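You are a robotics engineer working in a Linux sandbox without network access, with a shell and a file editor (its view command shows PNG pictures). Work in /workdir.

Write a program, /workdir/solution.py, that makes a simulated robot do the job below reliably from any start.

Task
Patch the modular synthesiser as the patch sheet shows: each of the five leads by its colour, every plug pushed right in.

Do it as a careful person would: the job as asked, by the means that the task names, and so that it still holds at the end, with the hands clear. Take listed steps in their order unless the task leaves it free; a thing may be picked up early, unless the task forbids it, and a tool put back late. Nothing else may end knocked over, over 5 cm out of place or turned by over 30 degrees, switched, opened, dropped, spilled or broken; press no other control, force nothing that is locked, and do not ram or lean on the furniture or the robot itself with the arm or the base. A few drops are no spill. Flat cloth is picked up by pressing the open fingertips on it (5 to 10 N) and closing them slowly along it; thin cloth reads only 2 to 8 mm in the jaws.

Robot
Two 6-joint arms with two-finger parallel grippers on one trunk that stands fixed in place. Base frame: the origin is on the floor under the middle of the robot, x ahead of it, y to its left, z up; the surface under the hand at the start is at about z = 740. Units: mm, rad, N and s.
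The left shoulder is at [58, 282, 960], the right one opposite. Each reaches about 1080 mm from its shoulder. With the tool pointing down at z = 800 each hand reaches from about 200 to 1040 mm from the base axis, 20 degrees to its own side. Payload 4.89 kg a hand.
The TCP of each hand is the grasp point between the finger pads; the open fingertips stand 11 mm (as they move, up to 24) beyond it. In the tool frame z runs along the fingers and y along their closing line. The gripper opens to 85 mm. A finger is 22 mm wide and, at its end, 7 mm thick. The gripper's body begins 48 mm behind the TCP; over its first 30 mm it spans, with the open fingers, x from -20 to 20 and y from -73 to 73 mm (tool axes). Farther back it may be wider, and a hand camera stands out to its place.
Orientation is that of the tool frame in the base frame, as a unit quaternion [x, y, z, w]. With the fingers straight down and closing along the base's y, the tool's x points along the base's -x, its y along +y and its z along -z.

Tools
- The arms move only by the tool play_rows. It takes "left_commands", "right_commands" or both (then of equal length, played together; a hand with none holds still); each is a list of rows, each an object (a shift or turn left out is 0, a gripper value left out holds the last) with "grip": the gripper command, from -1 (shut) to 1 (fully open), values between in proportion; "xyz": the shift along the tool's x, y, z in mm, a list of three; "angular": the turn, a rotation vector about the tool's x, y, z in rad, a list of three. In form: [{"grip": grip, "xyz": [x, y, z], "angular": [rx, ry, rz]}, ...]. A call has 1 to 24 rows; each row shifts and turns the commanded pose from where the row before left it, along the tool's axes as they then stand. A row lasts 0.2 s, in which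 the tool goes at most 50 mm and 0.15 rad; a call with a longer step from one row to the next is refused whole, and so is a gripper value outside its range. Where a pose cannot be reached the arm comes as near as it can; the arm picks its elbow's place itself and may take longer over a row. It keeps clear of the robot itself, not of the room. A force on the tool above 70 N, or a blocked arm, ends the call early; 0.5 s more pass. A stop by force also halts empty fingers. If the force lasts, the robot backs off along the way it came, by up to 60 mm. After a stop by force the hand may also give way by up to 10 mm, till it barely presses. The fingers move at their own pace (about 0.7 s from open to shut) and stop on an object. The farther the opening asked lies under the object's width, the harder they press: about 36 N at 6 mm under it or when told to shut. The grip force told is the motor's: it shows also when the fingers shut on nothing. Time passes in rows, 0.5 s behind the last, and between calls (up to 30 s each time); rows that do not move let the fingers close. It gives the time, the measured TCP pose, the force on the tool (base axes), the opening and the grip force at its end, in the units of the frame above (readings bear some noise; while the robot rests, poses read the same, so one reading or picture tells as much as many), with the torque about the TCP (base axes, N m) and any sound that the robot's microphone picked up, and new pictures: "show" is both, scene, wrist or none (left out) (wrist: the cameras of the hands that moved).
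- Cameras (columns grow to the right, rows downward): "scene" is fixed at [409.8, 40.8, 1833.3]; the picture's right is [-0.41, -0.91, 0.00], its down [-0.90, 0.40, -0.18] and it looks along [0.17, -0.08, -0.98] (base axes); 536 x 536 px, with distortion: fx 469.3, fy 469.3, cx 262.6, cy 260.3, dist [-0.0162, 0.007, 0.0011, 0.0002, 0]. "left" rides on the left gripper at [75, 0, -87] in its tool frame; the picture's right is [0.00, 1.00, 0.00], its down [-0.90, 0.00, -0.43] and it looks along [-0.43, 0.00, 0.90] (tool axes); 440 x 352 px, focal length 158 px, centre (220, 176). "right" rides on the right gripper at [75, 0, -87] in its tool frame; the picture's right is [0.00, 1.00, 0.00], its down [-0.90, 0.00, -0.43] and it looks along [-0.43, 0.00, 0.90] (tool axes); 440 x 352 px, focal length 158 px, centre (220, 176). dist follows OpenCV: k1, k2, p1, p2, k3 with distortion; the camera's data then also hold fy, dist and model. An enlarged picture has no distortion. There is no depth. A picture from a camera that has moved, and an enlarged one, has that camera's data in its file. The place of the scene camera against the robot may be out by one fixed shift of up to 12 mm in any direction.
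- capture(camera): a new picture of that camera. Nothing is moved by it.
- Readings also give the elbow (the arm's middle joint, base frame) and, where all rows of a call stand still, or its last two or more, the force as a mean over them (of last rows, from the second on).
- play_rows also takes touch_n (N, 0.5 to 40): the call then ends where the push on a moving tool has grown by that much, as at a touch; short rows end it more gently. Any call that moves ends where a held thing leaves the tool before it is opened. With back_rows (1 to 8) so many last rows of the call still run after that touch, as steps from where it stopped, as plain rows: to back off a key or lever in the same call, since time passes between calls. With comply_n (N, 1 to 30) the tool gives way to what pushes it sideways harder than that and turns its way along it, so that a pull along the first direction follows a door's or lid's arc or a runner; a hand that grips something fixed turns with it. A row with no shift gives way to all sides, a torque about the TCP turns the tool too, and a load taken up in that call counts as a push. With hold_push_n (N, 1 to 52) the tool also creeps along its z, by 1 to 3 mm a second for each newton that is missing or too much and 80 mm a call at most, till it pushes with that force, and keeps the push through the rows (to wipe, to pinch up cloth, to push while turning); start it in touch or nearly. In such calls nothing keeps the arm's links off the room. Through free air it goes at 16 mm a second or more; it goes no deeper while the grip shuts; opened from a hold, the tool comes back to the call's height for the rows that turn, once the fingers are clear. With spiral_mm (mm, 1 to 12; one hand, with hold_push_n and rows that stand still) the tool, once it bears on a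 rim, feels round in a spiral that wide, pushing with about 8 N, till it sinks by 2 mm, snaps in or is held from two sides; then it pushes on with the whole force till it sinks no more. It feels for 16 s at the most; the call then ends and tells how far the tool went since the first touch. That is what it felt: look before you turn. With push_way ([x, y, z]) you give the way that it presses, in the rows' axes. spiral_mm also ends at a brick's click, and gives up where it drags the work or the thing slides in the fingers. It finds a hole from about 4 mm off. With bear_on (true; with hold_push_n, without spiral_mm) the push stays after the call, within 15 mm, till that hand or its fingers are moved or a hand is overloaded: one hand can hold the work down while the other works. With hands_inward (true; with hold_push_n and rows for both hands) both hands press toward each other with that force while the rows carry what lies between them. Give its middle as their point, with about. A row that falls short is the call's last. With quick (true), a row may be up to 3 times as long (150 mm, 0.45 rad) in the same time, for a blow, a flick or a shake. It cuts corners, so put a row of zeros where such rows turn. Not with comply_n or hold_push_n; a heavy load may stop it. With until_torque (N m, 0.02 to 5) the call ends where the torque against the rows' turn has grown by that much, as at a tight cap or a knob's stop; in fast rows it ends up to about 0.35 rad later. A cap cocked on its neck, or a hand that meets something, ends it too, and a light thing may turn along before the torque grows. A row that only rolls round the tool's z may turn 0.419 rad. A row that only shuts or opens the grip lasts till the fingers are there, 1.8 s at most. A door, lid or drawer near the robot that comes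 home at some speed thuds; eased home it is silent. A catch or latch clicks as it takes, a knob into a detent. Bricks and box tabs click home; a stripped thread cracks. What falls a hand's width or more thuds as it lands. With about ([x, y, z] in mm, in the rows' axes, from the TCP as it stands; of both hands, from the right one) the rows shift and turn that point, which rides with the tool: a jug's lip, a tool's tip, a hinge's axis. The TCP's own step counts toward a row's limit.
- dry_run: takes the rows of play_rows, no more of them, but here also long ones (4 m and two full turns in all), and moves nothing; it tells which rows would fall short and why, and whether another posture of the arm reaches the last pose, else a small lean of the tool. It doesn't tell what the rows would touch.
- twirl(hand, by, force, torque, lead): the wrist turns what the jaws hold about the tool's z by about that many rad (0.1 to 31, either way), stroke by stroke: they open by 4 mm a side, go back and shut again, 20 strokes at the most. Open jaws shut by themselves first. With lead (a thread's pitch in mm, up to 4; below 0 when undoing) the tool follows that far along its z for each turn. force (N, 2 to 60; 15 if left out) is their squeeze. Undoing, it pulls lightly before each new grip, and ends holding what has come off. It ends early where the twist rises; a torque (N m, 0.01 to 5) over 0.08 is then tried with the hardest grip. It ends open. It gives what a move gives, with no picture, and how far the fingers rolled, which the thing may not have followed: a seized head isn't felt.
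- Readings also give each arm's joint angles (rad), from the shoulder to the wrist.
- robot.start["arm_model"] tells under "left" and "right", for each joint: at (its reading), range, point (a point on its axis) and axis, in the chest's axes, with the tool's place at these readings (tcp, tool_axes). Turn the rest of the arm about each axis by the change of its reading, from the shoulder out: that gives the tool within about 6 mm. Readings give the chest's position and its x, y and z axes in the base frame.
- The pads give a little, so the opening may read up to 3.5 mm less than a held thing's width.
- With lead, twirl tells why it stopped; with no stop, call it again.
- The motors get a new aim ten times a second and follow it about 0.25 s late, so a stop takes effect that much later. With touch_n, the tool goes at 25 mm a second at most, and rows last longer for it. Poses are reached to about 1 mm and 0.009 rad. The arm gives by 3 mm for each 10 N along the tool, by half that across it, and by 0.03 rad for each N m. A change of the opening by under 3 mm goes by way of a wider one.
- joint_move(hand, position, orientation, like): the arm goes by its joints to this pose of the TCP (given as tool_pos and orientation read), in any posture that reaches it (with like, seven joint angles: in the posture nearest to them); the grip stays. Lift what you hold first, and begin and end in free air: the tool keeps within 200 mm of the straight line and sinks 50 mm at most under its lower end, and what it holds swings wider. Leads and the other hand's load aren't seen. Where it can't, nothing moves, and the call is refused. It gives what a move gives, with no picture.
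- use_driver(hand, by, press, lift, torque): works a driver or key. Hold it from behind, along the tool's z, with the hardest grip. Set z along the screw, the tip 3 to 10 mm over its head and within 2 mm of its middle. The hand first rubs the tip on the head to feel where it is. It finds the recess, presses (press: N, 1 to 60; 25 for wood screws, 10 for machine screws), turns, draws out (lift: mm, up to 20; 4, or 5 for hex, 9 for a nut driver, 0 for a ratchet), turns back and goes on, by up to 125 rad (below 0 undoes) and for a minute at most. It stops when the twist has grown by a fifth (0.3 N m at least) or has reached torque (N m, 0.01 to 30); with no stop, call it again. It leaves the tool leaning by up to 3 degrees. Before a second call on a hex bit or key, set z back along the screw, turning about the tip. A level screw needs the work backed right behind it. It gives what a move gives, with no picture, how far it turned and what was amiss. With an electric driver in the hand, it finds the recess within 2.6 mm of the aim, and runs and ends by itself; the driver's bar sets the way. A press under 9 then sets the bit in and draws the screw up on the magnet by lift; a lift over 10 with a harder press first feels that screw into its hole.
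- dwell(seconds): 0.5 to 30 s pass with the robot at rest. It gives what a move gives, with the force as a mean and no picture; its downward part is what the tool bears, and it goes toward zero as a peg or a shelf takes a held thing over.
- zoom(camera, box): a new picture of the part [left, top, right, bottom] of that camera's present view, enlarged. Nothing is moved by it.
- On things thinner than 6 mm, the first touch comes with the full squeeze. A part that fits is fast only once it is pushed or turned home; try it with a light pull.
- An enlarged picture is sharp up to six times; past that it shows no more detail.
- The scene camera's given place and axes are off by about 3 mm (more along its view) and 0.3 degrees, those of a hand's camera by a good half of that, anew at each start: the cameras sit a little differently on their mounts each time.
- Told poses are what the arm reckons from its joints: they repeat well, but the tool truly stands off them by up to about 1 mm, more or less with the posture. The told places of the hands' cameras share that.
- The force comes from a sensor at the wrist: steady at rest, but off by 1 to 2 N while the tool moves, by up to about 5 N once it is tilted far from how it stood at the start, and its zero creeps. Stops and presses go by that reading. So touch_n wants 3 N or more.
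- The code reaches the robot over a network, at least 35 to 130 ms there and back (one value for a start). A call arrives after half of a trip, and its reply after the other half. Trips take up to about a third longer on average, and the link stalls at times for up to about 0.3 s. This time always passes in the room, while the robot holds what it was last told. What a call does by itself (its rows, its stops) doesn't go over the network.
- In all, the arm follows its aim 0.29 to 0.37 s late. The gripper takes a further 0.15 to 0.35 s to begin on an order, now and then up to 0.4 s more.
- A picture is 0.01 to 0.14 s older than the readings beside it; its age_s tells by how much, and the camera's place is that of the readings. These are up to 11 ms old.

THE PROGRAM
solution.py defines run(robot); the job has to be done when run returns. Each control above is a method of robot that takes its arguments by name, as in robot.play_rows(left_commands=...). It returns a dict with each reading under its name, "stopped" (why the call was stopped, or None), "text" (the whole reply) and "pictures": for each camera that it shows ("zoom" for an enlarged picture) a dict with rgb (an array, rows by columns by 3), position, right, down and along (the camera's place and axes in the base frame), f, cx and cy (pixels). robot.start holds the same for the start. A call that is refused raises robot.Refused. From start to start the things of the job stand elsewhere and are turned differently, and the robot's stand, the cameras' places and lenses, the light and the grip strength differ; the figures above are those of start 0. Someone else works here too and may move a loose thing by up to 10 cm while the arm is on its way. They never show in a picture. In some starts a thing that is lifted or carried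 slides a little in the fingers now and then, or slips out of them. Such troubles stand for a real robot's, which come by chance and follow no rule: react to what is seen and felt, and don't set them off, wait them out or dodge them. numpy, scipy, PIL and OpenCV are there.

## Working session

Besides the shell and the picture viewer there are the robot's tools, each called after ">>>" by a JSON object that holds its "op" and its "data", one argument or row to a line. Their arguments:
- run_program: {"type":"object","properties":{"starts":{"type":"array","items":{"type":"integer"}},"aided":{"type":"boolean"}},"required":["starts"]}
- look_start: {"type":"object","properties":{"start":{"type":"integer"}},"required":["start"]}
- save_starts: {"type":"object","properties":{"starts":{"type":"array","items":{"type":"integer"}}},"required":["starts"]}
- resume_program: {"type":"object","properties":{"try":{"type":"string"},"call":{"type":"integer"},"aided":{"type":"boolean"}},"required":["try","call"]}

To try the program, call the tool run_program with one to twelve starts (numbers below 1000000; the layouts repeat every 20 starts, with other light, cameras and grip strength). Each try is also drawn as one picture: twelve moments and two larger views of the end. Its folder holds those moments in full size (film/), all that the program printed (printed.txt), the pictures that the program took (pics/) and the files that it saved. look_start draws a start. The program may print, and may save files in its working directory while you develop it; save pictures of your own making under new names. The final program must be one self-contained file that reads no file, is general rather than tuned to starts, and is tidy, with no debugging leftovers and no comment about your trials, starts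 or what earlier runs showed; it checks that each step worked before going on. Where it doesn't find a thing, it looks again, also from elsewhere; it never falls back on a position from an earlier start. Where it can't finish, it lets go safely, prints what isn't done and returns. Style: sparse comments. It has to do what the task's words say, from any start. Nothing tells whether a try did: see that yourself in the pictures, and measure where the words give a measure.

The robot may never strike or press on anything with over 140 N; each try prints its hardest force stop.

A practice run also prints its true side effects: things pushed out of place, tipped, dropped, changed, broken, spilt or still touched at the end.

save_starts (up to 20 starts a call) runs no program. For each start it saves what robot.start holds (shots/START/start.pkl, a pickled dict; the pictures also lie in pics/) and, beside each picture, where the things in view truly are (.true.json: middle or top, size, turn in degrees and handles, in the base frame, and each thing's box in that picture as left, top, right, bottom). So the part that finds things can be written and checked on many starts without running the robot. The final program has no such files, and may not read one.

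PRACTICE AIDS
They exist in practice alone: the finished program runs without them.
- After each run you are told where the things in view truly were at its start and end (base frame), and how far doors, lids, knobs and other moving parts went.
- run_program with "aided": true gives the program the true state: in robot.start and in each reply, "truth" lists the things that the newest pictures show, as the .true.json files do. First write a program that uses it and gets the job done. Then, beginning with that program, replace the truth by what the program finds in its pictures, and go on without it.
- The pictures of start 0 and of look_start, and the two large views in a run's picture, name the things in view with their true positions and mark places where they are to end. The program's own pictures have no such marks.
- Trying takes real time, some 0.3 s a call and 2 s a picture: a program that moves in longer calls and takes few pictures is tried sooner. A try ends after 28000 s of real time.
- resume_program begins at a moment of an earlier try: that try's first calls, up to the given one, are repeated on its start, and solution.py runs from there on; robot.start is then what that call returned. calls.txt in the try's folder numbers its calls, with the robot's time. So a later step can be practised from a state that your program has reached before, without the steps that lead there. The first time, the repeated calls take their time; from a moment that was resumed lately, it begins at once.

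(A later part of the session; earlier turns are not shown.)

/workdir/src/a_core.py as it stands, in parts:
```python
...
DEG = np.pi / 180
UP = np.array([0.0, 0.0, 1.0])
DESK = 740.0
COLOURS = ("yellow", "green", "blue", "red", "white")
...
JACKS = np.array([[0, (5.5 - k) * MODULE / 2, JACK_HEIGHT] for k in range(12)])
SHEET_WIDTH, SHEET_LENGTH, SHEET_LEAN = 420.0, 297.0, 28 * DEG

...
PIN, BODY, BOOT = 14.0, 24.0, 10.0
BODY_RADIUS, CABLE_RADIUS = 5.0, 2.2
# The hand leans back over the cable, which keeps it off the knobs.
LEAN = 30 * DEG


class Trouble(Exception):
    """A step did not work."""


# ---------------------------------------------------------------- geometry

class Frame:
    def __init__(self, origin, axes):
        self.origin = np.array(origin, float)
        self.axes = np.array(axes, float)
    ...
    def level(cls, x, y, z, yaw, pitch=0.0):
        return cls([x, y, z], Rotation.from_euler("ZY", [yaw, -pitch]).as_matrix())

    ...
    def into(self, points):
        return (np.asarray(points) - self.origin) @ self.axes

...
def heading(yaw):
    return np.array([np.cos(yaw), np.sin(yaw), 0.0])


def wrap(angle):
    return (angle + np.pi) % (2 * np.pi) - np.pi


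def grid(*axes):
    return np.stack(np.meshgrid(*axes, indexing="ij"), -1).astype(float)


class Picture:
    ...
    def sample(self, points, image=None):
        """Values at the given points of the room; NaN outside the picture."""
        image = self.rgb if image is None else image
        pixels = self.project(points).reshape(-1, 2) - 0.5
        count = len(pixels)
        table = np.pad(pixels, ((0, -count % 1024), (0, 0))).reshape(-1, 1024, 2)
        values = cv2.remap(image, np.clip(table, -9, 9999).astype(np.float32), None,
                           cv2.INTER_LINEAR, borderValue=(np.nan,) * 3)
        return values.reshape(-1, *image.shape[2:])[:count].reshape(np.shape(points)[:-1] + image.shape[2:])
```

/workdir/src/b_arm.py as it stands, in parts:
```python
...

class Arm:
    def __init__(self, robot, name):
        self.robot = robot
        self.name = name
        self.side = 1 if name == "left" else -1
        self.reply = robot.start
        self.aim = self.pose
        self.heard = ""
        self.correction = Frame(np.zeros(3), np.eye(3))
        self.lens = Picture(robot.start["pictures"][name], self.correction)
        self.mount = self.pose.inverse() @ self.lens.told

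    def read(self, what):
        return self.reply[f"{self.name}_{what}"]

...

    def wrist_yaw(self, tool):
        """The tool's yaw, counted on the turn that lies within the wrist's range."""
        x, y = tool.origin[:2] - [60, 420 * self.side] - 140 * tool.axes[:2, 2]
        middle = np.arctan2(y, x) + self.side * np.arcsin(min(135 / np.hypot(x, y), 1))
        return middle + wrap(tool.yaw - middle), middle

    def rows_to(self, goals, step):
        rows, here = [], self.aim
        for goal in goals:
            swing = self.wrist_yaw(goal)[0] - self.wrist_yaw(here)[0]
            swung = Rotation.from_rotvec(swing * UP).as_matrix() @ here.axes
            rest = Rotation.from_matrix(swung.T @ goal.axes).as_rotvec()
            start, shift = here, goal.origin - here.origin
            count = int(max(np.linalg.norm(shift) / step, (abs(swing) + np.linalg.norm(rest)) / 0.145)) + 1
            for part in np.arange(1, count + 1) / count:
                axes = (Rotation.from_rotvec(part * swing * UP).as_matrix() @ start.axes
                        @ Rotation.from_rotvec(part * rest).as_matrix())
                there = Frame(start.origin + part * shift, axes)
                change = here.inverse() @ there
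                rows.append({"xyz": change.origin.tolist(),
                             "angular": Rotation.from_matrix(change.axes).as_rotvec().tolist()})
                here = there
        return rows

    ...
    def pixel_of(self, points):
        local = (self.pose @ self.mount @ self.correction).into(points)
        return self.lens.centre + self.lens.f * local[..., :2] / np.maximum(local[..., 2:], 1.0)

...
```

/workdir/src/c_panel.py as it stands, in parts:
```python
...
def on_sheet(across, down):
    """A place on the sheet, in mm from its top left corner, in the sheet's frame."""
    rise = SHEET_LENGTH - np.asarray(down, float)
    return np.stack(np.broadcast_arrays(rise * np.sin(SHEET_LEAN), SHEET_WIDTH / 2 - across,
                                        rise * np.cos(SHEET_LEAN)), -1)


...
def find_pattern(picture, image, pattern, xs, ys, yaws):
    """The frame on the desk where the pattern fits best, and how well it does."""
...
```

View /workdir/tmp/m.png

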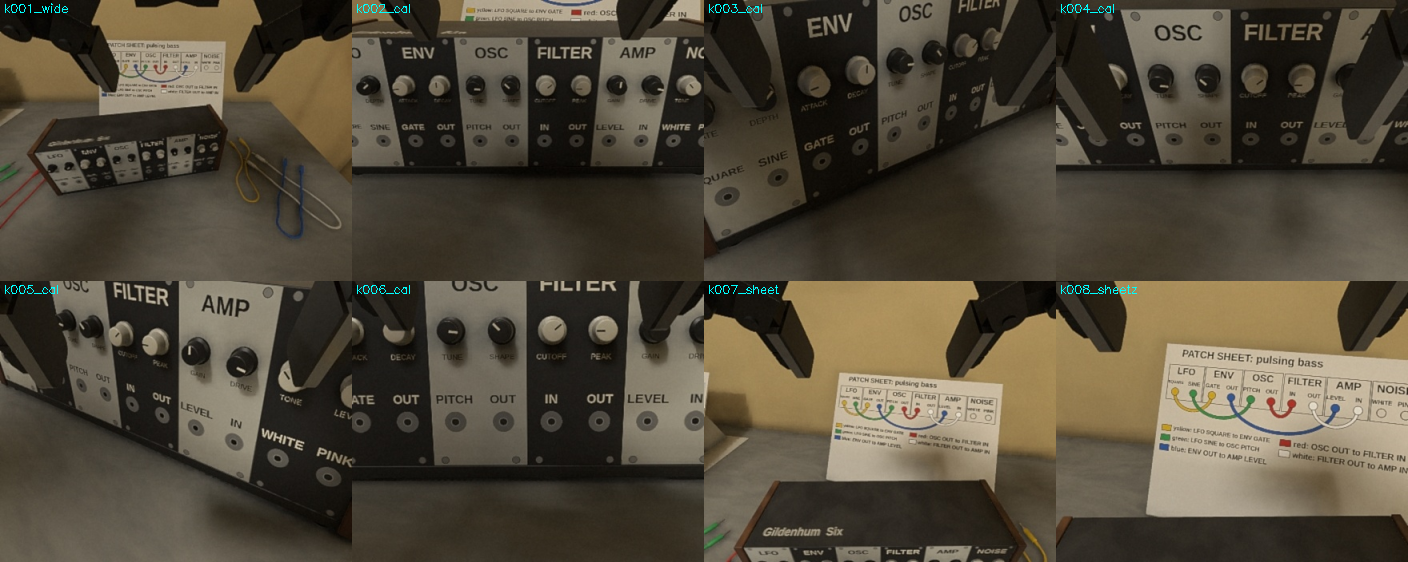

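```bash
cd /workdir; cat > dev.py <<'E'
import pickle,glob,sys,os,time
src=''.join(open(f).read() for f in sorted(glob.glob('/workdir/src/*.py')) if 'z_dev' not in f)
exec(compile(src,'src','exec'))
np.set_printoptions(suppress=True, linewidth=200)
VERB=[False]
def log(*a):
    if VERB[0]: print(*a)
KEPT=[]
def keep(name,image=None,**k): KEPT.append((name,image))
def truth_of(n): return []
I3=Frame(np.zeros(3),np.eye(3))
def _un(v):
    if isinstance(v,dict) and 'rgb' in v: return Picture(v,I3)
    if isinstance(v,tuple) and len(v)==3 and isinstance(v[0],str) and v[0]=='frame': return Frame(v[1],v[2])
    if isinstance(v,list): return [_un(x) for x in v]
    return v
def load(f):
    f=sorted(glob.glob(f))[0]
    return {k:_un(v) for k,v in pickle.load(open(f,'rb')).items()}
def u8(im,g=1): 
    im=np.nan_to_num(np.asarray(im,float))
    if im.ndim==2: im=np.dstack([im]*3)
    return np.ascontiguousarray((im*g).clip(0,255).astype(np.uint8)[::-1,::-1,::-1])
def show(ims,cols=3,out='/workdir/tmp/m.png',scale=1):
    h=max(i.shape[0] for i in ims); w=max(i.shape[1] for i in ims)
    ims=[np.pad(i,((0,h-i.shape[0]+2),(0,w-i.shape[1]+2),(0,0))) for i in ims]
    while len(ims)%cols: ims.append(0*ims[0])
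    m=np.vstack([np.hstack(ims[i:i+cols]) for i in range(0,len(ims),cols)])
    if scale!=1: m=cv2.resize(m,None,fx=scale,fy=scale,interpolation=cv2.INTER_AREA)
    cv2.imwrite(out,m)
E
cat > tmp/t1.py <<'E'
exec(open('/workdir/dev.py').read())
ims=[]
for f in sorted(glob.glob('runs/007*/k*map.pkl')):
    d=load(f); side=np.sign(d['panel'].into(d['tool'].origin)[1])
    P=d['panel'].out(grid(np.arange(-300,260),np.arange(-220,220)+290*side,[4])[:,:,0])
    out=np.full(P.shape,np.nan)
    for p in d['pics']:
        v=p.sample(P); out=np.where(np.isnan(out),v,out)
    ims.append(u8(out,1.3))
for f in sorted(glob.glob('runs/007*/k*sheet.pkl')):
    d=load(f); p=d['picture']
    pts=[];sh=[]
    for o in (3,8,-3,-8):
        pts+=[on_sheet(np.linspace(10,410,21),o),on_sheet(o,np.linspace(10,170,9)),on_sheet(420-o,np.linspace(10,170,9))]; sh+=[np.sign(o)]*39
    c=d['panel'].out([150,0,0])
    fr,sc=find_pattern(p,np.log(p.rgb[...,2]+8),(np.vstack(pts),np.array(sh,float)),c[0]+np.arange(-80,160,8),c[1]+np.arange(-250,250,8),np.arange(-24,25,4)*DEG)
    print(fr.origin,fr.yaw/DEG,sc,[t for t in d['truth'] if 'sheet' in t['name']])
    g=grid(np.arange(-10,270),np.arange(-10,430))
    ims.append(np.vstack([u8(q.sample(fr.out(on_sheet(g[...,1],g[...,0]))),1.3)[::-1,::-1] for q in (p,load(f[:-14]+'*sheetz.pkl')['picture'])]))
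show(ims,3)
E
python3 tmp/t1.py
```

```text
[778.06713414 -86.04762596 740.        ] -2.7400000000000007 0.8181035428565864 []
[792.4369279  94.797038  740.       ] -3.04 0.7577869199553928 []
```

View /workdir/tmp/m.png

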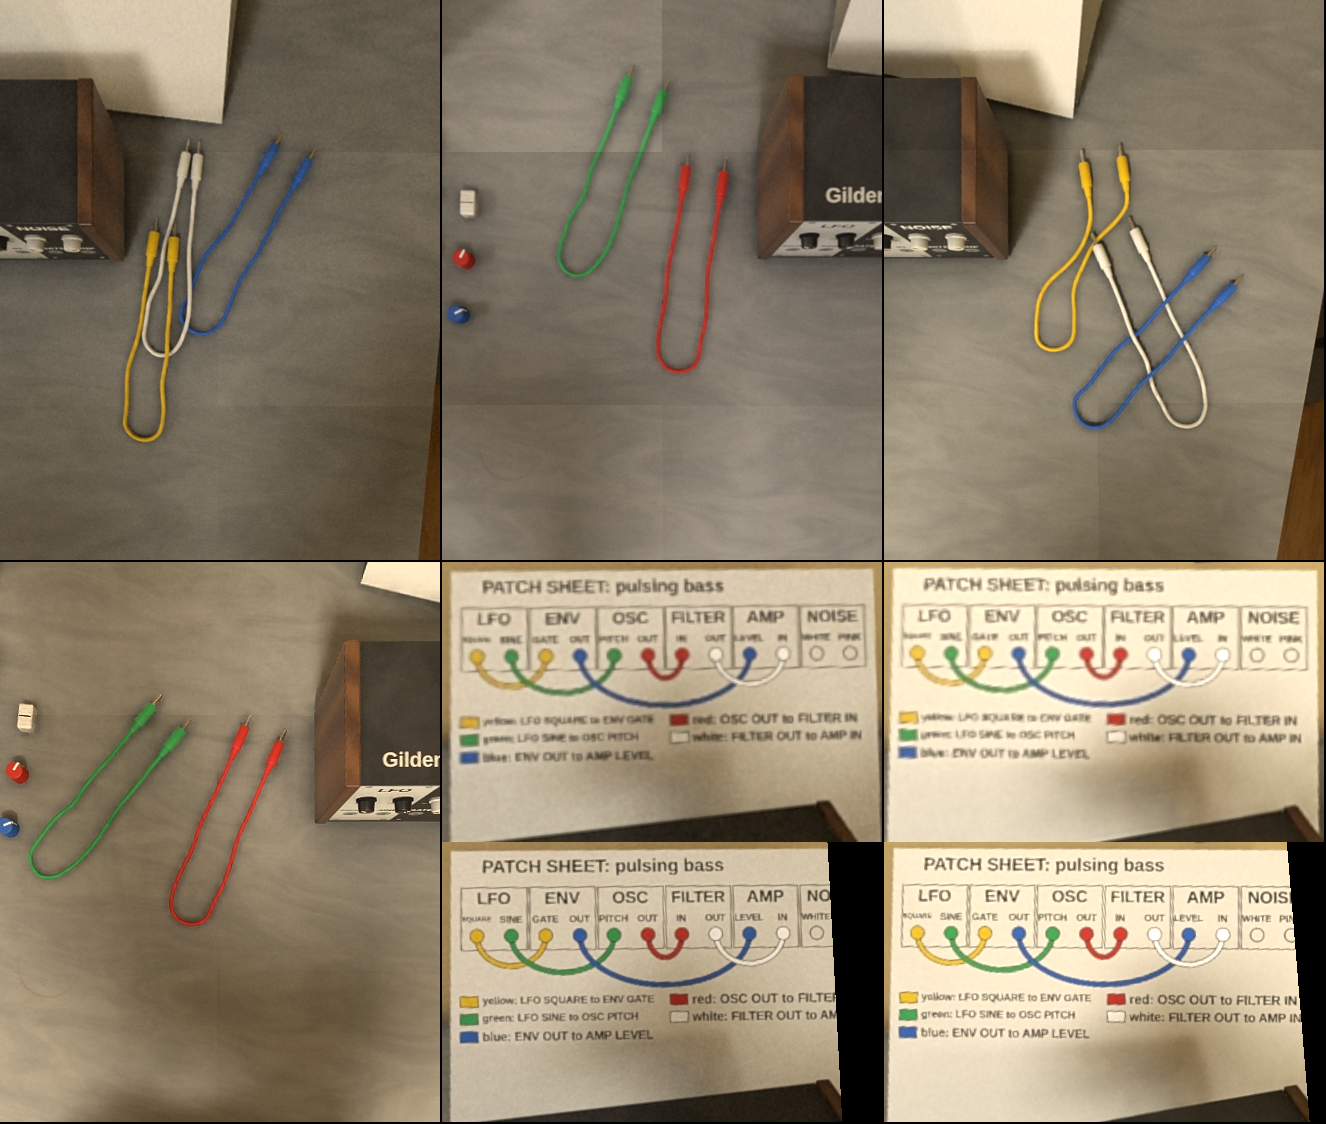

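```bash
cd /workdir; cat > tmp/t2.py <<'E'
exec(open('/workdir/dev.py').read())
for f in sorted(glob.glob('runs/007*/k*map.pkl')):
    d=load(f)
    done=set()
    for t in d['truth']:
        if 'plug' not in t['name'] or t['name'] in done: continue
        P=np.array(t['centre']); e=heading(t['yaw']*DEG)
        for p in d['pics']:
            v=p.sample(np.array([P,P+e*3.5,P-e*3.5])); bg=np.nanmedian(p.sample(P+grid(np.arange(-40,40,4),np.arange(-40,40,4),[0]).reshape(-1,3)),0) if not np.isnan(v).any() else None
            if bg is not None:
                print(t['name'][:5],bg.round(),(v/bg).round(2).tolist().__repr__()[:0],*(v/bg).round(2)); done.add(t['name']); break
for f in sorted(glob.glob('runs/007*/k*sheet.pkl')):
    d=load(f); p=d['picture']
    for lean,L in ((28,300),(30,305),(30,297),(32,311),(35,322),(25,292)):
        SHEET_LEAN=lean*DEG; SHEET_LENGTH=L
        pts=[];sh=[]
        for o in (2,5,-2,-5):
            pts+=[on_sheet(np.linspace(10,410,21),o),on_sheet(o,np.linspace(10,200,12)),on_sheet(420-o,np.linspace(10,200,12))]; sh+=[np.sign(o)]*45
        c=d['panel'].out([150,0,0])
        fr,sc=find_pattern(p,np.log(p.rgb[...,2].clip(85,140)+8),(np.vstack(pts),np.array(sh,float)),c[0]+np.arange(-20,100,8),c[1]+np.arange(-150,50,8),np.arange(-12,12,4)*DEG)
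        print(lean,L,fr.origin.round(),round(fr.yaw/DEG,1),round(sc,3))
c=Picture(pickle.load(open('runs/004_start0/g0_z.pkl','rb'))['pic'],I3)
F=Frame.level(647,-121,745,14*DEG)
im=u8(c.sample(F.out(grid(np.arange(-35,30,.1),np.arange(-8,8,.1),[0])[:,:,0])),1.3).transpose(1,0,2).copy()
for k in range(0,650,50): cv2.line(im,(k,0),(k,10),(255,255,255))
show([im],1)
E
python3 tmp/t2.py
```

```text
yello [68. 63. 49.]  [2.1  1.72 0.21] [1.86 1.55 0.53] [1.92 1.49 0.19]
blue  [71. 66. 63.]  [0.52 0.92 1.59] [0.5  0.87 1.45] [0.55 0.83 1.22]
white [74. 68. 59.]  [2.01 2.01 1.94] [1.92 1.93 1.89] [1.7  1.66 1.55]
green [104.  99.  86.]  [0.48 1.19 0.68] [0.62 1.1  0.75] [0.45 1.03 0.6 ]
red p [93. 80. 71.]  [1.55 0.49 0.4 ] [1.08 0.75 0.73] [1.45 0.41 0.33]
yello [103.  94.  77.]  [1.75 1.47 0.23] [1.75 1.5  0.45] [1.45 1.17 0.29]
blue  [107.  99.  86.]  [0.43 0.75 1.44] [0.46 0.65 1.06] [0.41 0.72 1.35]
white [106.  97.  79.]  [1.81 1.85 1.97] [1.84 1.88 2.06] [1.41 1.36 1.3 ]
green [97. 90. 68.]  [0.5 1.2 0.7] [0.49 1.18 0.68] [0.56 0.77 0.62]
red p [106.  91.  75.]  [1.49 0.44 0.36] [1.6  0.47 0.4 ] [0.83 0.78 0.78]
28 300 [772. -89. 740.] -1.8 0.764
30 305 [764. -88. 740.] -1.9 0.773
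30 297 [786. -84. 740.] -1.7 0.581
32 311 [754. -88. 740.] -1.9 0.764
35 322 [737. -88. 740.] -1.7 0.706
25 292 [788. -87. 740.] -2.6 0.694
28 300 [787.  97. 740.] -3.7 0.742
30 305 [779.  98. 740.] -3.9 0.759
30 297 [810.  86. 740.] -4.5 0.588
32 311 [769.  98. 740.] -3.8 0.763
35 322 [753. 100. 740.] -4.1 0.731
25 292 [802.  94. 740.] -3.2 0.63
```

```bash
cd /workdir; sed -i 's/420.0, 297.0, 28 \* DEG/420.0, 306.0, 30 * DEG/; s/borderValue=(np.nan,) \* 3/borderValue=(np.nan,) * 4/' src/a_core.py
cat >> src/c_panel.py <<'E'


def sheet_pattern():
    """Points just inside (1) and outside (-1) the sheet's top and sides."""
    across, down = np.linspace(10, SHEET_WIDTH - 10, 21), np.linspace(10, 190, 10)
    points, shades = [], []
    for inset in (2, 6, -2, -6):
        points += [on_sheet(across, inset), on_sheet(inset, down), on_sheet(SHEET_WIDTH - inset, down)]
        shades += [np.sign(inset)] * (len(across) + 2 * len(down))
    return np.vstack(points), np.array(shades, float)


def read_patch(picture, sheet):
    """The two jacks of each colour, from the row of dots drawn on the sheet."""
    cells = grid(np.arange(55, 125), np.arange(-8, SHEET_WIDTH + 8))
    strip = picture.sample(sheet.out(on_sheet(cells[..., 1], cells[..., 0])))
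    if np.isnan(strip).any():
        raise Trouble("the patch sheet is not wholly in view")
    paper = ndimage.median_filter(np.percentile(strip, 65, axis=0), (41, 1))
    ratio = (strip / paper).astype(np.float32)
    tints = ndimage.gaussian_filter(colour_strengths(ratio)[..., :4], (2, 2, 0))
    dots = ndimage.gaussian_filter(np.clip(tints.max(2) * 3, 0, 1), 1.5)

    # The dots are evenly spaced, and are where the drawn leads end above.
    fits = grid(np.arange(18, 40), np.arange(-4, 5), np.arange(-8, 9), np.arange(32, 35, 0.25)).reshape(-1, 4)
    steps = np.arange(12) - 5.5
    rows = np.rint(fits[:, :1] + fits[:, 1:2] * steps / 5.5).astype(int)
    columns = np.rint(SHEET_WIDTH / 2 + 8 + fits[:, 2:3] + fits[:, 3:] * steps).astype(int)
    best = (dots[rows, columns] - dots[rows - 9, columns]).sum(1).argmax()
    rows, columns = rows[best], columns[best]

    tint = tints[rows, columns]
    plain = tint.max(1) < 0.2
    patch = {colour: np.flatnonzero(~plain & (tint.argmax(1) == index)).tolist()
             for index, colour in enumerate(COLOURS[:4])}
    # A white lead differs from the paper by its brightness and by its outline under the dot.
    grey = ratio.mean(2)
    white = {jack: grey[row - 2:row + 3, column - 2:column + 3].mean()
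             + 2 * grey[row + 9:row + 22, column - 10:column + 11].std(1).mean()
             for jack, (row, column) in enumerate(zip(rows, columns)) if plain[jack]}
    patch["white"] = sorted(sorted(white, key=white.get)[-2:])
    log("sheet", fits[best], tint.max(1).round(2), {k: round(float(v), 2) for k, v in white.items()}, patch)  #D
    if any(len(jacks) != 2 for jacks in patch.values()):
        raise Trouble("the patch sheet could not be read")
    return patch
E
cat > src/d_leads.py <<'E'


# ---------------------------------------------------------------- leads

def colour_strengths(ratio):
    """From colours relative to a grey ground: how much of each lead's colour there is, 0 to 1."""
    r, g, b = np.moveaxis(ratio, -1, 0)
    strengths = [(np.minimum(r, g) - b) / 1.0,
                 (g - np.maximum(r, b)) / 0.4,
                 (b - (r + g) / 2) / 0.7,
                 (r - g - np.maximum(g - b, 0)) / 0.8,
                 (ratio.min(-1) - 1) / 0.7]
    return np.clip(np.stack(strengths, -1), 0, 1).astype(np.float32)


def ground_colour(picture, distance):
    """The picture without the leads."""
    height, width = picture.rgb.shape[:2]
    shrink = min(distance / picture.f / 2.5, 1)
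    small = cv2.resize(picture.rgb, None, fx=shrink, fy=shrink, interpolation=cv2.INTER_AREA)
    return cv2.resize(cv2.medianBlur(small.round().astype(np.uint8), 21).astype(np.float32), (width, height))


def strengths_on_desk(picture, distance):
    return colour_strengths((picture.rgb + 4) / (ground_colour(picture, distance) + 4))


def plug_outline(view):
    """Points and normals of a plug's sides, front, shoulder and boot, as seen along view."""
    along = np.array([1.0, 0, 0])
    side = np.cross(view, along)
    side /= np.linalg.norm(side)
    ahead = np.cross(side, view / np.linalg.norm(view))
    over = np.cross(along, side)
    over *= 1 if over @ ahead >= 0 else -1

    def edge(places):
        points = [x * along + sign * y * side + z * over for x, y, z, _ in places for sign in (1, -1)]
        normals = [sign * np.cos(turn * DEG) * side + np.sin(turn * DEG) * ahead
                   for *_, turn in places for sign in (1, -1)]
        return np.array(points), np.array(normals)

    return [edge([(x, BODY_RADIUS, 0, 0) for x in np.linspace(2 - BODY, -2, 8)]),
            edge([(-0.2, y, np.sqrt(4.8 ** 2 - y ** 2), 80) for y in (2.0, 2.5, 3.0, 3.5)]),
            edge([(-BODY, y, -np.sqrt(4.8 ** 2 - y ** 2), -70) for y in (4.0, 4.4)]),
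            edge([(-BODY - x, 3.5 - 0.075 * x, 0, 0) for x in (6, 8, 10)])]


def outline_contrast(sample, outline, frame, changes, band):
    """For each change (x, y, yaw) of the frame: the step in colour across each part of the outline."""
    cos, sin = np.cos(changes[:, 2:]), np.sin(changes[:, 2:])
    contrasts = []
    for points, normals in outline:
        sides = []
        for x, y, z in ((points - band * normals).T, (points + band * normals).T):
            moved = np.stack([changes[:, :1] + cos * x - sin * y, changes[:, 1:2] + sin * x + cos * y, z + 0 * cos], -1)
            sides.append(np.nan_to_num(sample(frame.out(moved))).mean(1))
        contrasts.append(sides[0] - sides[1])
    return np.array(contrasts).T


def refine_plug(sample, view, plug, sizes):
    """Fits a lying plug's frame to its outline; also gives the weakest contrast along it."""
    steps = np.arange(-4, 5)
    for size in sizes:
        changes = grid(steps, steps, steps * 2.5 * DEG).reshape(-1, 3) * size
        changes[:, 1] += changes[:, 2] * BODY / 2
        contrast = outline_contrast(sample, plug_outline(view @ plug.axes), plug, changes, 0.7 + 0.6 * sizes[-1] + 0.5 * size)
        best = (contrast @ [3, 2, 1, 1]).argmax()
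        plug = plug @ Frame.level(*changes[best, :2], 0, changes[best, 2])
    return plug, contrast[best, [0, 1, 3]].min()


class Plan:
    """Part of the desk as a hand sees it from above, at 1 mm a cell."""

    def __init__(self, arm, panel, solids, low, high):
        self.frame = Frame([*panel.out([*low, 0])[:2], DESK + BODY_RADIUS - 1], panel.axes)
        shape = np.subtract(high, low).astype(int)
        points = self.frame.out(grid(np.arange(shape[0]), np.arange(shape[1]), [0])[:, :, 0])
        eye = arm.pose.out(arm.mount.origin)
        height = eye[2] - DESK
        times = height / arm.lens.f / 0.72
        tile = 2 * arm.lens.centre / times - 3
        pixels = arm.pixel_of(points)
        # The fingers take up the picture from a little under its middle.
        pixels = pixels.reshape(-1, 2).clip(2, arm.lens.centre * [2, 1.11] - 2)
        first, last = pixels.min(0), pixels.max(0)
        middles = [np.linspace(b - size / 2, a + size / 2, int(np.ceil((b - a + 0.1) / size)))
                   for a, b, size in zip(first, last, tile)]

        layers = np.full((*shape, 8), np.nan, np.float32)
        pictures = []  #D
        for middle in grid(*middles).reshape(-1, 2):
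            picture = arm.enlarge(middle, times)
            pictures.append(picture)  #D
            seen = np.dstack([strengths_on_desk(picture, height), ground_colour(picture, height)])
            layers = np.where(np.isnan(layers), picture.sample(points, seen), layers)

        hidden = np.isnan(layers[..., 0]).astype(np.uint8)
        for solid in solids:
            corners = solid.corners()
            shadow = eye + (corners - eye) * (eye[2] - self.frame.origin[2]) / np.maximum(eye[2] - corners[:, 2:], 20)
            hull = cv2.convexHull(np.rint(self.frame.into(shadow)[:, 1::-1]).astype(np.int32))
            cv2.fillConvexPoly(hidden, hull, 1)
            cv2.polylines(hidden, [hull], True, 1, 9)
        ground = np.log(np.nan_to_num(layers[..., 5:]) + 4)
        hue = ground[..., 0] - ground[..., 2]
        hidden = (hidden > 0) | (np.abs(hue - np.median(hue[hidden == 0])) > 0.3)
        self.strength = np.where(hidden[..., None], 0, layers[..., :5])
        self.hidden = hidden
        self.taken = (hidden | (ndimage.gaussian_filter(self.strength.max(2), 0.7) > 0.4)).astype(np.float32)
        self.rgb = np.full((*shape, 3), np.nan)  #D
        for p in pictures: self.rgb = np.where(np.isnan(self.rgb), p.sample(points), self.rgb)  #D
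        keep("plan", self.rgb, pics=pictures, panel=panel, tool=arm.pose, low=low, high=high, solids=[s.frame for s in solids])  #D

    def sample(self, image, points, outside=0.0):
        cells = np.moveaxis(self.frame.into(points)[..., :2], -1, 0)
        return ndimage.map_coordinates(image, cells, order=1, cval=outside)

    def lead(self, colour):
        """The cells that show this lead, and in how many pieces other leads cut it."""
        labels, _ = ndimage.label(self.strength[..., COLOURS.index(colour)] > 0.4, np.ones((3, 3)))
        sizes = [np.hypot(rows.stop - rows.start, columns.stop - columns.start)
                 for rows, columns in ndimage.find_objects(labels)]
        pieces = 1 + np.flatnonzero(np.array(sizes) > 36)
        return np.isin(labels, pieces), len(pieces)

    def plugs(self, colour):
        strength = self.strength[..., COLOURS.index(colour)]
        cells = np.argwhere(ndimage.distance_transform_edt(strength > 0.4) > 3.9)
        yaws = np.tile(np.arange(0, 360, 6) * DEG, len(cells))
        middles = np.repeat(cells, 60, 0)
        changes = np.c_[middles + np.c_[np.cos(yaws), np.sin(yaws)] * BODY / 2, yaws]

        def sample(points):
            return self.sample(strength, points)

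        contrast = outline_contrast(sample, plug_outline(-UP), self.frame, changes, 2.0)
        scores = np.where(contrast[:, [0, 1, 3]].min(1) > 0.3, contrast @ [3, 2, 1, 1] / 7, 0)
        found = []
        while len(found) < 3 and scores.max(initial=0) > 0.45:
            best = scores.argmax()
            plug = self.frame @ Frame.level(*changes[best, :2], 1, changes[best, 2])
            found.append(refine_plug(sample, -UP, plug, [0.4])[0])
            log("plug", colour, found[-1].out([-10, 0, 0]).round(1), round(found[-1].yaw / DEG), contrast[best].round(2))  #D
            scores[np.hypot(*(middles - middles[best]).T) < 9] = 0
        return found

    def strands(self, colour):
        """Frames along the lead's cable, x along it."""
        cells, _ = self.lead(colour)
        strength = self.strength[..., COLOURS.index(colour)]
        xx, xy, yy = (ndimage.gaussian_filter(strength, 2.5, order=order) for order in ((2, 0), (1, 1), (0, 2)))
        thick = ndimage.binary_dilation(ndimage.distance_transform_edt(cells) > 3.9, iterations=14)
        ridge = np.where(cells & ~thick, -xx - yy, 0)
        found = []
        while ridge.max() > 0.04:
            x, y = np.unravel_index(ridge.argmax(), ridge.shape)
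            yaw = np.arctan2(2 * xy[x, y], xx[x, y] - yy[x, y]) / 2
            found.append(self.frame @ Frame.level(x, y, 0, yaw))
            ridge[max(x - 5, 0):x + 6, max(y - 5, 0):y + 6] = 0
        return found

    def finger_room(self, spot, inner):
        """How far to both sides of a gripping spot the desk is bare."""
        offsets = np.arange(inner, 31.0)
        cells = grid(np.arange(-6, 16), offsets, [0])[:, :, 0]
        taken = sum(self.sample(self.taken, spot.out(cells * [1, sign, 1]), 1.0).sum(0) for sign in (1, -1))
        return offsets[taken > 1].min(initial=offsets[-1])

    def free_radius(self, colour):
        """For each cell, the distance to anything but this lead."""
        own = ndimage.binary_dilation(self.strength[..., COLOURS.index(colour)] > 0.25, iterations=3)
        return ndimage.distance_transform_edt(~self.hidden & ((self.taken == 0) | own))


class Solid:
    """A block on the desk whose front may lean back."""

    def __init__(self, frame, front, back, width, height, lean=0.0):
        self.frame, self.front, self.back = frame, front, back
        self.width, self.height, self.lean = width, height, lean

    def corners(self):
        top = self.front + self.height * np.tan(self.lean)
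        profile = [(self.front, 0), (self.back, 0), (top, self.height), (self.back, self.height)]
        return self.frame.out([(x, side * self.width / 2, z) for x, z in profile for side in (1, -1)])

    def distance(self, points):
        x, y, z = self.frame.into(points).T
        before = (self.front - x) * np.cos(self.lean) + z * np.sin(self.lean)
        gaps = [np.maximum(before, x - self.back), np.abs(y) - self.width / 2, z - self.height]
        return np.linalg.norm(np.maximum(gaps, 0), axis=0)
E
cat >> dev.py <<'E'
class FakeArm(Arm):
    def __init__(s,tool,pics,name='right'):
        st=pickle.load(open('/workdir/shots/0/start.pkl','rb'))
        class R: start=st
        Arm.__init__(s,R,name); s._tool=tool; s.pics=pics; s.aim=tool
    pose=property(lambda s: s._tool if hasattr(s,'_tool') else Arm.pose.fget(s))
    def enlarge(s,pixel,times):
        p=s.pics[0]; s.pics=s.pics[1:]+[p]; return p
E
cat > tmp/t3.py <<'E'
exec(open('/workdir/dev.py').read())
VERB[0]=True
ims=[]
for r in sorted(glob.glob('runs/007*')):
  d=load(r+'/k*sheet.pkl'); p=d['picture']; c=d['panel'].out([150,0,0])
  sheet,sc=find_pattern(p,np.log(p.rgb[...,2]+8),sheet_pattern(),c[0]+np.arange(-60,160,8),c[1]+np.arange(-250,250,8),np.arange(-24,25,4)*DEG)
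  print(sheet.origin,sheet.yaw/DEG,sc); read_patch(p,sheet)
  for f in sorted(glob.glob(r+'/k*map.pkl')):
    d=load(f); side=np.sign(d['panel'].into(d['tool'].origin)[1])
    t=time.time()
    pl=Plan(FakeArm(d['tool'],d['pics']),d['panel'],[Solid(d['panel'],-14,112,390,144),Solid(sheet,0,193,420,265,SHEET_LEAN)],(-340,side*290-280),(240,side*290+280))
    im=u8(pl.rgb*.7+pl.taken[...,None]*np.array([60,0,60]))[::-1,::-1].copy()
    px=lambda P:tuple(np.rint(pl.frame.into(P)[1::-1]).astype(int).tolist())
    for c in COLOURS:
        for g in pl.plugs(c):
            cv2.line(im,px(g.out([14,0,0])),px(g.out([-24,0,0])),(0,0,0)); print('   room',pl.finger_room(g@Frame.level(-21.5,0,0,0),7.5))
        for g in pl.strands(c):
            cv2.line(im,px(g.out([0,5,0])),px(g.out([0,-5,0])),(0,255,0) if pl.finger_room(g,6)>=16 else (0,0,255))
        print(c,pl.lead(c)[1],pl.lead(c)[0].sum(),end='; ')
    print(time.time()-t)
    ims.append(im[::-1,::-1].copy())
show(ims,2)
E
python3 tmp/t3.py
```

```text
[763.26713414 -88.04762596 740.        ] -1.9600000000000002 0.853097366689736
sheet [27.    0.    1.   33.75] [0.42 0.5  0.44 0.52 0.58 0.53 0.55 0.09 0.57 0.09 0.01 0.01] {7: 1.39, 9: 1.36, 10: 1.06, 11: 1.04} {'yellow': [0, 2], 'green': [1, 4], 'blue': [3, 8], 'red': [5, 6], 'white': [7, 9]}
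plug yellow [ 635.2 -243.6  745. ] -4 [0.94 0.9  0.74 0.88]
plug yellow [ 631.6 -263.8  745. ] 2 [0.85 0.74 0.75 0.92]
plug yellow [ 621.7 -242.7  745. ] 177 [0.84 0.46 0.39 0.5 ]
   room 8.5
   room 7.5
   room 8.5
yellow 1 2293; green 0 0; plug blue [ 723.9 -386.9  745. ] -24 [0.93 0.83 0.63 0.95]
plug blue [ 735.1 -351.9  745. ] -22 [0.9  0.83 0.58 0.94]
plug blue [ 710.5 -381.1  745. ] 157 [0.85 0.45 0.42 0.57]
   room 30.5
   room 30.5
   room 30.5
blue 4 2526; red 0 0; plug white [ 717.6 -266.3  745. ] -5 [0.93 0.93 0.81 0.99]
plug white [ 716.1 -279.6  745. ] 0 [0.81 0.83 0.72 0.99]
plug white [ 701.9 -264.8  745. ] 175 [0.83 0.57 0.57 0.73]
   room 8.5
   room 8.5
   room 8.5
white 2 2013; 0.6590120792388916
yellow 0 0; plug green [725.2 281.9 745. ] -15 [0.9  0.83 0.58 0.89]
plug green [735.4 318.9 745. ] -14 [0.89 0.76 0.63 0.94]
plug green [721.5 322.6 745. ] 166 [0.85 0.46 0.35 0.59]
   room 30.5
   room 30.5
   room 30.5
green 1 2441; blue 0 0; plug red [649.6 212.  745. ] -3 [0.94 0.91 0.55 0.86]
plug red [652.  249.9 745. ] -3 [0.93 0.78 0.65 0.9 ]
plug red [634.9 212.7 745. ] 177 [0.84 0.49 0.32 0.53]
   room 28.5
   room 30.5
   room 28.5
red 1 2355; plug white [739.1 553.5 745. ] 86 [0.45 0.89 0.21 0.45]
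plug white [743.2 529.2 745. ] -161 [0.43 0.76 0.54 0.41]
   room 7.5
   room 7.5
white 1 929; 0.8745975494384766
[778.2369279  98.997038  740.       ] -4.12 0.8244150546021561
sheet [26.    0.    1.   33.75] [0.41 0.51 0.42 0.46 0.55 0.5  0.5  0.09 0.53 0.1  0.01 0.01] {7: 1.35, 9: 1.31, 10: 1.07, 11: 1.06} {'yellow': [0, 2], 'green': [1, 4], 'blue': [3, 8], 'red': [5, 6], 'white': [7, 9]}
plug yellow [ 728.4 -168.5  745. ] 19 [0.86 0.75 0.65 0.91]
plug yellow [ 715.7 -132.   745. ] 20 [0.84 0.79 0.62 0.92]
plug yellow [ 702.8 -136.9  745. ] -160 [0.8  0.41 0.38 0.57]
   room 30.5
   room 30.5
   room 30.5
yellow 2 2247; green 0 0; plug blue [ 646.  -262.3  745. ] -33 [0.92 0.87 0.77 0.97]
plug blue [ 622.4 -293.3  745. ] -34 [0.91 0.86 0.68 0.92]
plug blue [ 633.9 -254.8  745. ] 147 [0.81 0.47 0.44 0.62]
   room 30.5
   room 30.5
   room 30.5
blue 2 2247; red 0 0; plug white [ 637.9 -161.1  745. ] 34 [0.9  0.89 0.77 0.99]
plug white [ 660.1 -195.3  745. ] 35 [0.89 0.83 0.78 0.96]
plug white [ 626.1 -168.5  745. ] -146 [0.71 0.53 0.61 0.8 ]
   room 10.5
   room 30.5
   room 9.5
white 4 1788; 0.5894200801849365
yellow 1 618; plug green [608.7 465.7 745. ] -29 [0.92 0.93 0.77 0.97]
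plug green [627.6 498.7 745. ] -30 [0.94 0.85 0.82 0.94]
plug green [596.9 472.2 745. ] 151 [0.87 0.55 0.36 0.51]
   room 30.5
   room 30.5
   room 30.5
green 1 2405; blue 0 0; plug red [612.6 364.6 745. ] -13 [0.97 0.89 0.73 0.97]
plug red [621.2 401.6 745. ] -13 [0.96 0.86 0.77 0.98]
plug red [599.8 367.3 745. ] 166 [0.87 0.5  0.42 0.58]
   room 30.5
   room 30.5
   room 30.5
red 1 2279; white 0 0; 0.780188798904419
```

View /workdir/tmp/m.png

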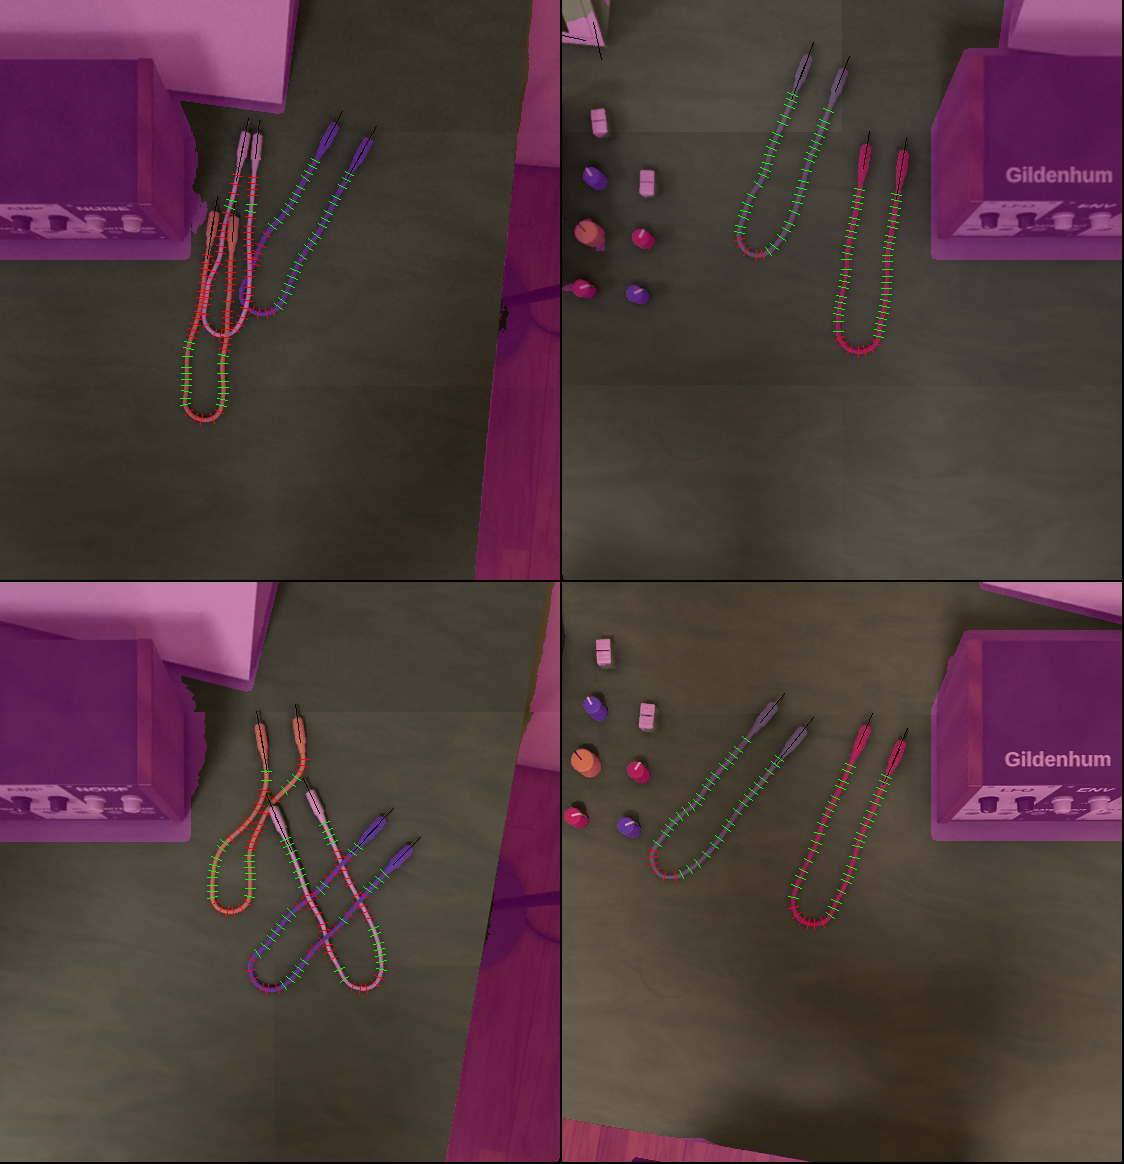

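```bash
cd /workdir; python3 - <<'E'
import re
p='src/d_leads.py'; s=open(p).read()
s=s.replace('''        hidden = (hidden > 0) | (np.abs(hue - np.median(hue[hidden == 0])) > 0.3)
''','''        off_desk = (hidden == 0) & (np.abs(hue - np.median(hue[hidden == 0])) > 0.38)
        labels, _ = ndimage.label((hidden == 0) & ~ndimage.binary_dilation(off_desk, iterations=5))
        hidden = labels != np.bincount(labels[labels > 0], minlength=2)[1:].argmax() + 1
''')
s=s.replace('''        while len(found) < 3 and scores.max(initial=0) > 0.45:''','''        while len(found) < 2 and scores.max(initial=0) > 0.62:''')
s=s.replace('''            scores[np.hypot(*(middles - middles[best]).T) < 9] = 0
''','''            x, y, _ = plug.into(self.frame.out(np.pad(middles, ((0, 0), (0, 1))))).T
            scores[(np.abs(x + BODY / 2) < BODY) & (np.abs(y) < BODY_RADIUS + 1)] = 0
''')
s=s.replace("cells = np.argwhere(ndimage.distance_transform_edt(strength > 0.4) > 3.9)","cells = np.argwhere(ndimage.distance_transform_edt(self.lead(colour)[0]) > 3.9)")
s=s.replace('''    def finger_room(self, spot, inner):
        """How far to both sides of a gripping spot the desk is bare."""
        offsets = np.arange(inner, 31.0)
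        cells = grid(np.arange(-6, 16), offsets, [0])[:, :, 0]
''','''    def finger_room(self, spot, radius):
        """How far to both sides of a gripping spot the desk is bare."""
        offsets = np.arange(radius + 3.5, 30.0)
        cells = grid(np.arange(-2 - radius, 2 + 2.7 * radius), offsets, [0])[:, :, 0]
''')
open(p,'w').write(s)
p='src/a_core.py'; s=open(p).read()
s=s.replace('''LEAN = 30 * DEG


class''','''LEAN = 30 * DEG
FINGERTIP = np.array([2.5, 0.0, -26.0])  # the leaning fingers' lowest corner, from the TCP
GRIP_SPOT = -21.5  # where along the plug that corner goes
HANG_BEHIND, HANG_BELOW = 85.0, 394.0  # the free end of a lifted lead, from the TCP

# Balls (x, y, z, radius) that cover the hand and its camera, in the tool's frame.
HAND = np.array([(0, y * side, z, radius) for side in (1, -1) for y, z, radius in
                 ((12, 14, 11), (14, -8, 14), (32, -32, 20), (48, -50, 20), (48, -68, 20))]
                + [(0, 0, -100, 42), (0, 0, -150, 50), (0, 0, -240, 62), (82, 0, -98, 33)], float)


class''')
open(p,'w').write(s)
p='src/b_arm.py'; s=open(p).read()
s=s.replace('''    def wrist_yaw(self, tool):
        """The tool's yaw, counted on the turn that lies within the wrist's range."""
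        x, y = tool.origin[:2] - [60, 420 * self.side] - 140 * tool.axes[:2, 2]
        middle = np.arctan2(y, x) + self.side * np.arcsin(min(135 / np.hypot(x, y), 1))
        return middle + wrap(tool.yaw - middle), middle
''','''    def bearing(self, tool):
        """Where the arm points when its tool is there."""
        x, y = (tool.out([0, 0, -WRIST_BEHIND]) - self.base)[:2]
        return np.arctan2(y, x) + self.side * np.arcsin(min(WRIST_ASIDE / np.hypot(x, y), 1))

    def wrist_turn(self, tool):
        return wrap(tool.yaw - self.bearing(tool))

    def clearance(self, tool, solids):
        """The least distance from hand and wrist to the solids."""
        across = heading(self.bearing(tool) + 90 * DEG)
        inward = np.cross(tool.axes[:, 2], across)
        joint = tool.out([0, 0, -WRIST_BEHIND]) - 100 * inward / np.linalg.norm(inward)
        centres = np.vstack([tool.out(HAND[:, :3]), joint + np.outer([0, 70, 140], across * self.side)])
        radii = np.r_[HAND[:, 3], 50, 50, 50]
        return min((solid.distance(centres) - radii).min() for solid in solids)

    def reaches(self, tool):
        distance = np.hypot(*(tool.out([0, 0, -WRIST_BEHIND]) - self.base)[:2])
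        return 300 < distance < 900 and abs(self.wrist_turn(tool)) < 165 * DEG
''')
s=s.replace("swing = self.wrist_yaw(goal)[0] - self.wrist_yaw(here)[0]","swing = self.bearing(goal) + self.wrist_turn(goal) - self.bearing(here) - self.wrist_turn(here)")
s=s.replace('''        self.heard = ""
''','''        self.base = np.add(robot.start["chest position"], robot.start["arm_model"][name]["point"][0])
        self.heard = ""
''',1)
s=s.replace('''class Arm:''','''WRIST_BEHIND, WRIST_ASIDE = 142.0, 135.0


class Arm:''')
open(p,'w').write(s)
E
cat > tmp/kin.py <<'E'
exec(open('/workdir/dev.py').read())
M=pickle.load(open('/workdir/shots/0/start.pkl','rb'))['arm_model']
def fk(h,q):
    m=M[h]; T=Frame([0,0,960],np.eye(3)); pts=[]
    for i in range(7):
        p=np.array(m['point'][i]); pts.append(T.out(p))
        R=Rotation.from_rotvec(np.array(m['axis'][i])*(q[i]-m['at'][i])).as_matrix(); T=T@Frame(p-R@p,R)
    return T@Frame(m['tcp'],np.array(m['tool_axes']).T),np.array(pts)
def ik(h,tool,q0=None):
    q0=np.array(M[h]['at'] if q0 is None else q0); rg=np.array(M[h]['range']); rg[2]=[-1e-6,1e-6]
    def e(q):
        T=fk(h,q)[0]; return np.r_[T.origin-tool.origin,200*Rotation.from_matrix(T.axes.T@tool.axes).as_rotvec()]
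    r=least_squares(e,q0,bounds=rg.T); return r.x,np.linalg.norm(r.fun)
if __name__=='__main__':
    for h,q in (('right',[0.623,0.932,0,1.309,2.702,1.819,0.468]),('left',[-0.304,0.485,0,1.972,2.269,0.806,-1.841]),('left',M['left']['at'])):
        T,p=fk(h,q); print(T.origin.round(),p[3:].round().tolist(),T.into(p[4:]).round().tolist())
E
python3 tmp/kin.py
```

```text
[701. 132. 804.] [[333.0, -215.0, 1213.0], [582.0, -36.0, 970.0], [508.0, 67.0, 970.0], [630.0, 125.0, 928.0]] [[34.0, -155.0, -211.0], [89.0, -45.0, -242.0], [0.0, 0.0, -142.0]]
[639. 285. 842.] [[251.0, 473.0, 1336.0], [488.0, 547.0, 1032.0], [526.0, 426.0, 1032.0], [627.0, 385.0, 943.0]] [[62.0, -121.0, -330.0], [-27.0, -96.0, -242.0], [-0.0, 0.0, -142.0]]
[ 633.  278. 1083.] [[146.0, 412.0, 1376.0], [535.0, 406.0, 1325.0], [533.0, 279.0, 1325.0], [633.0, 278.0, 1225.0]] [[98.0, 128.0, -242.0], [100.0, 1.0, -242.0], [-0.0, 0.0, -142.0]]
```

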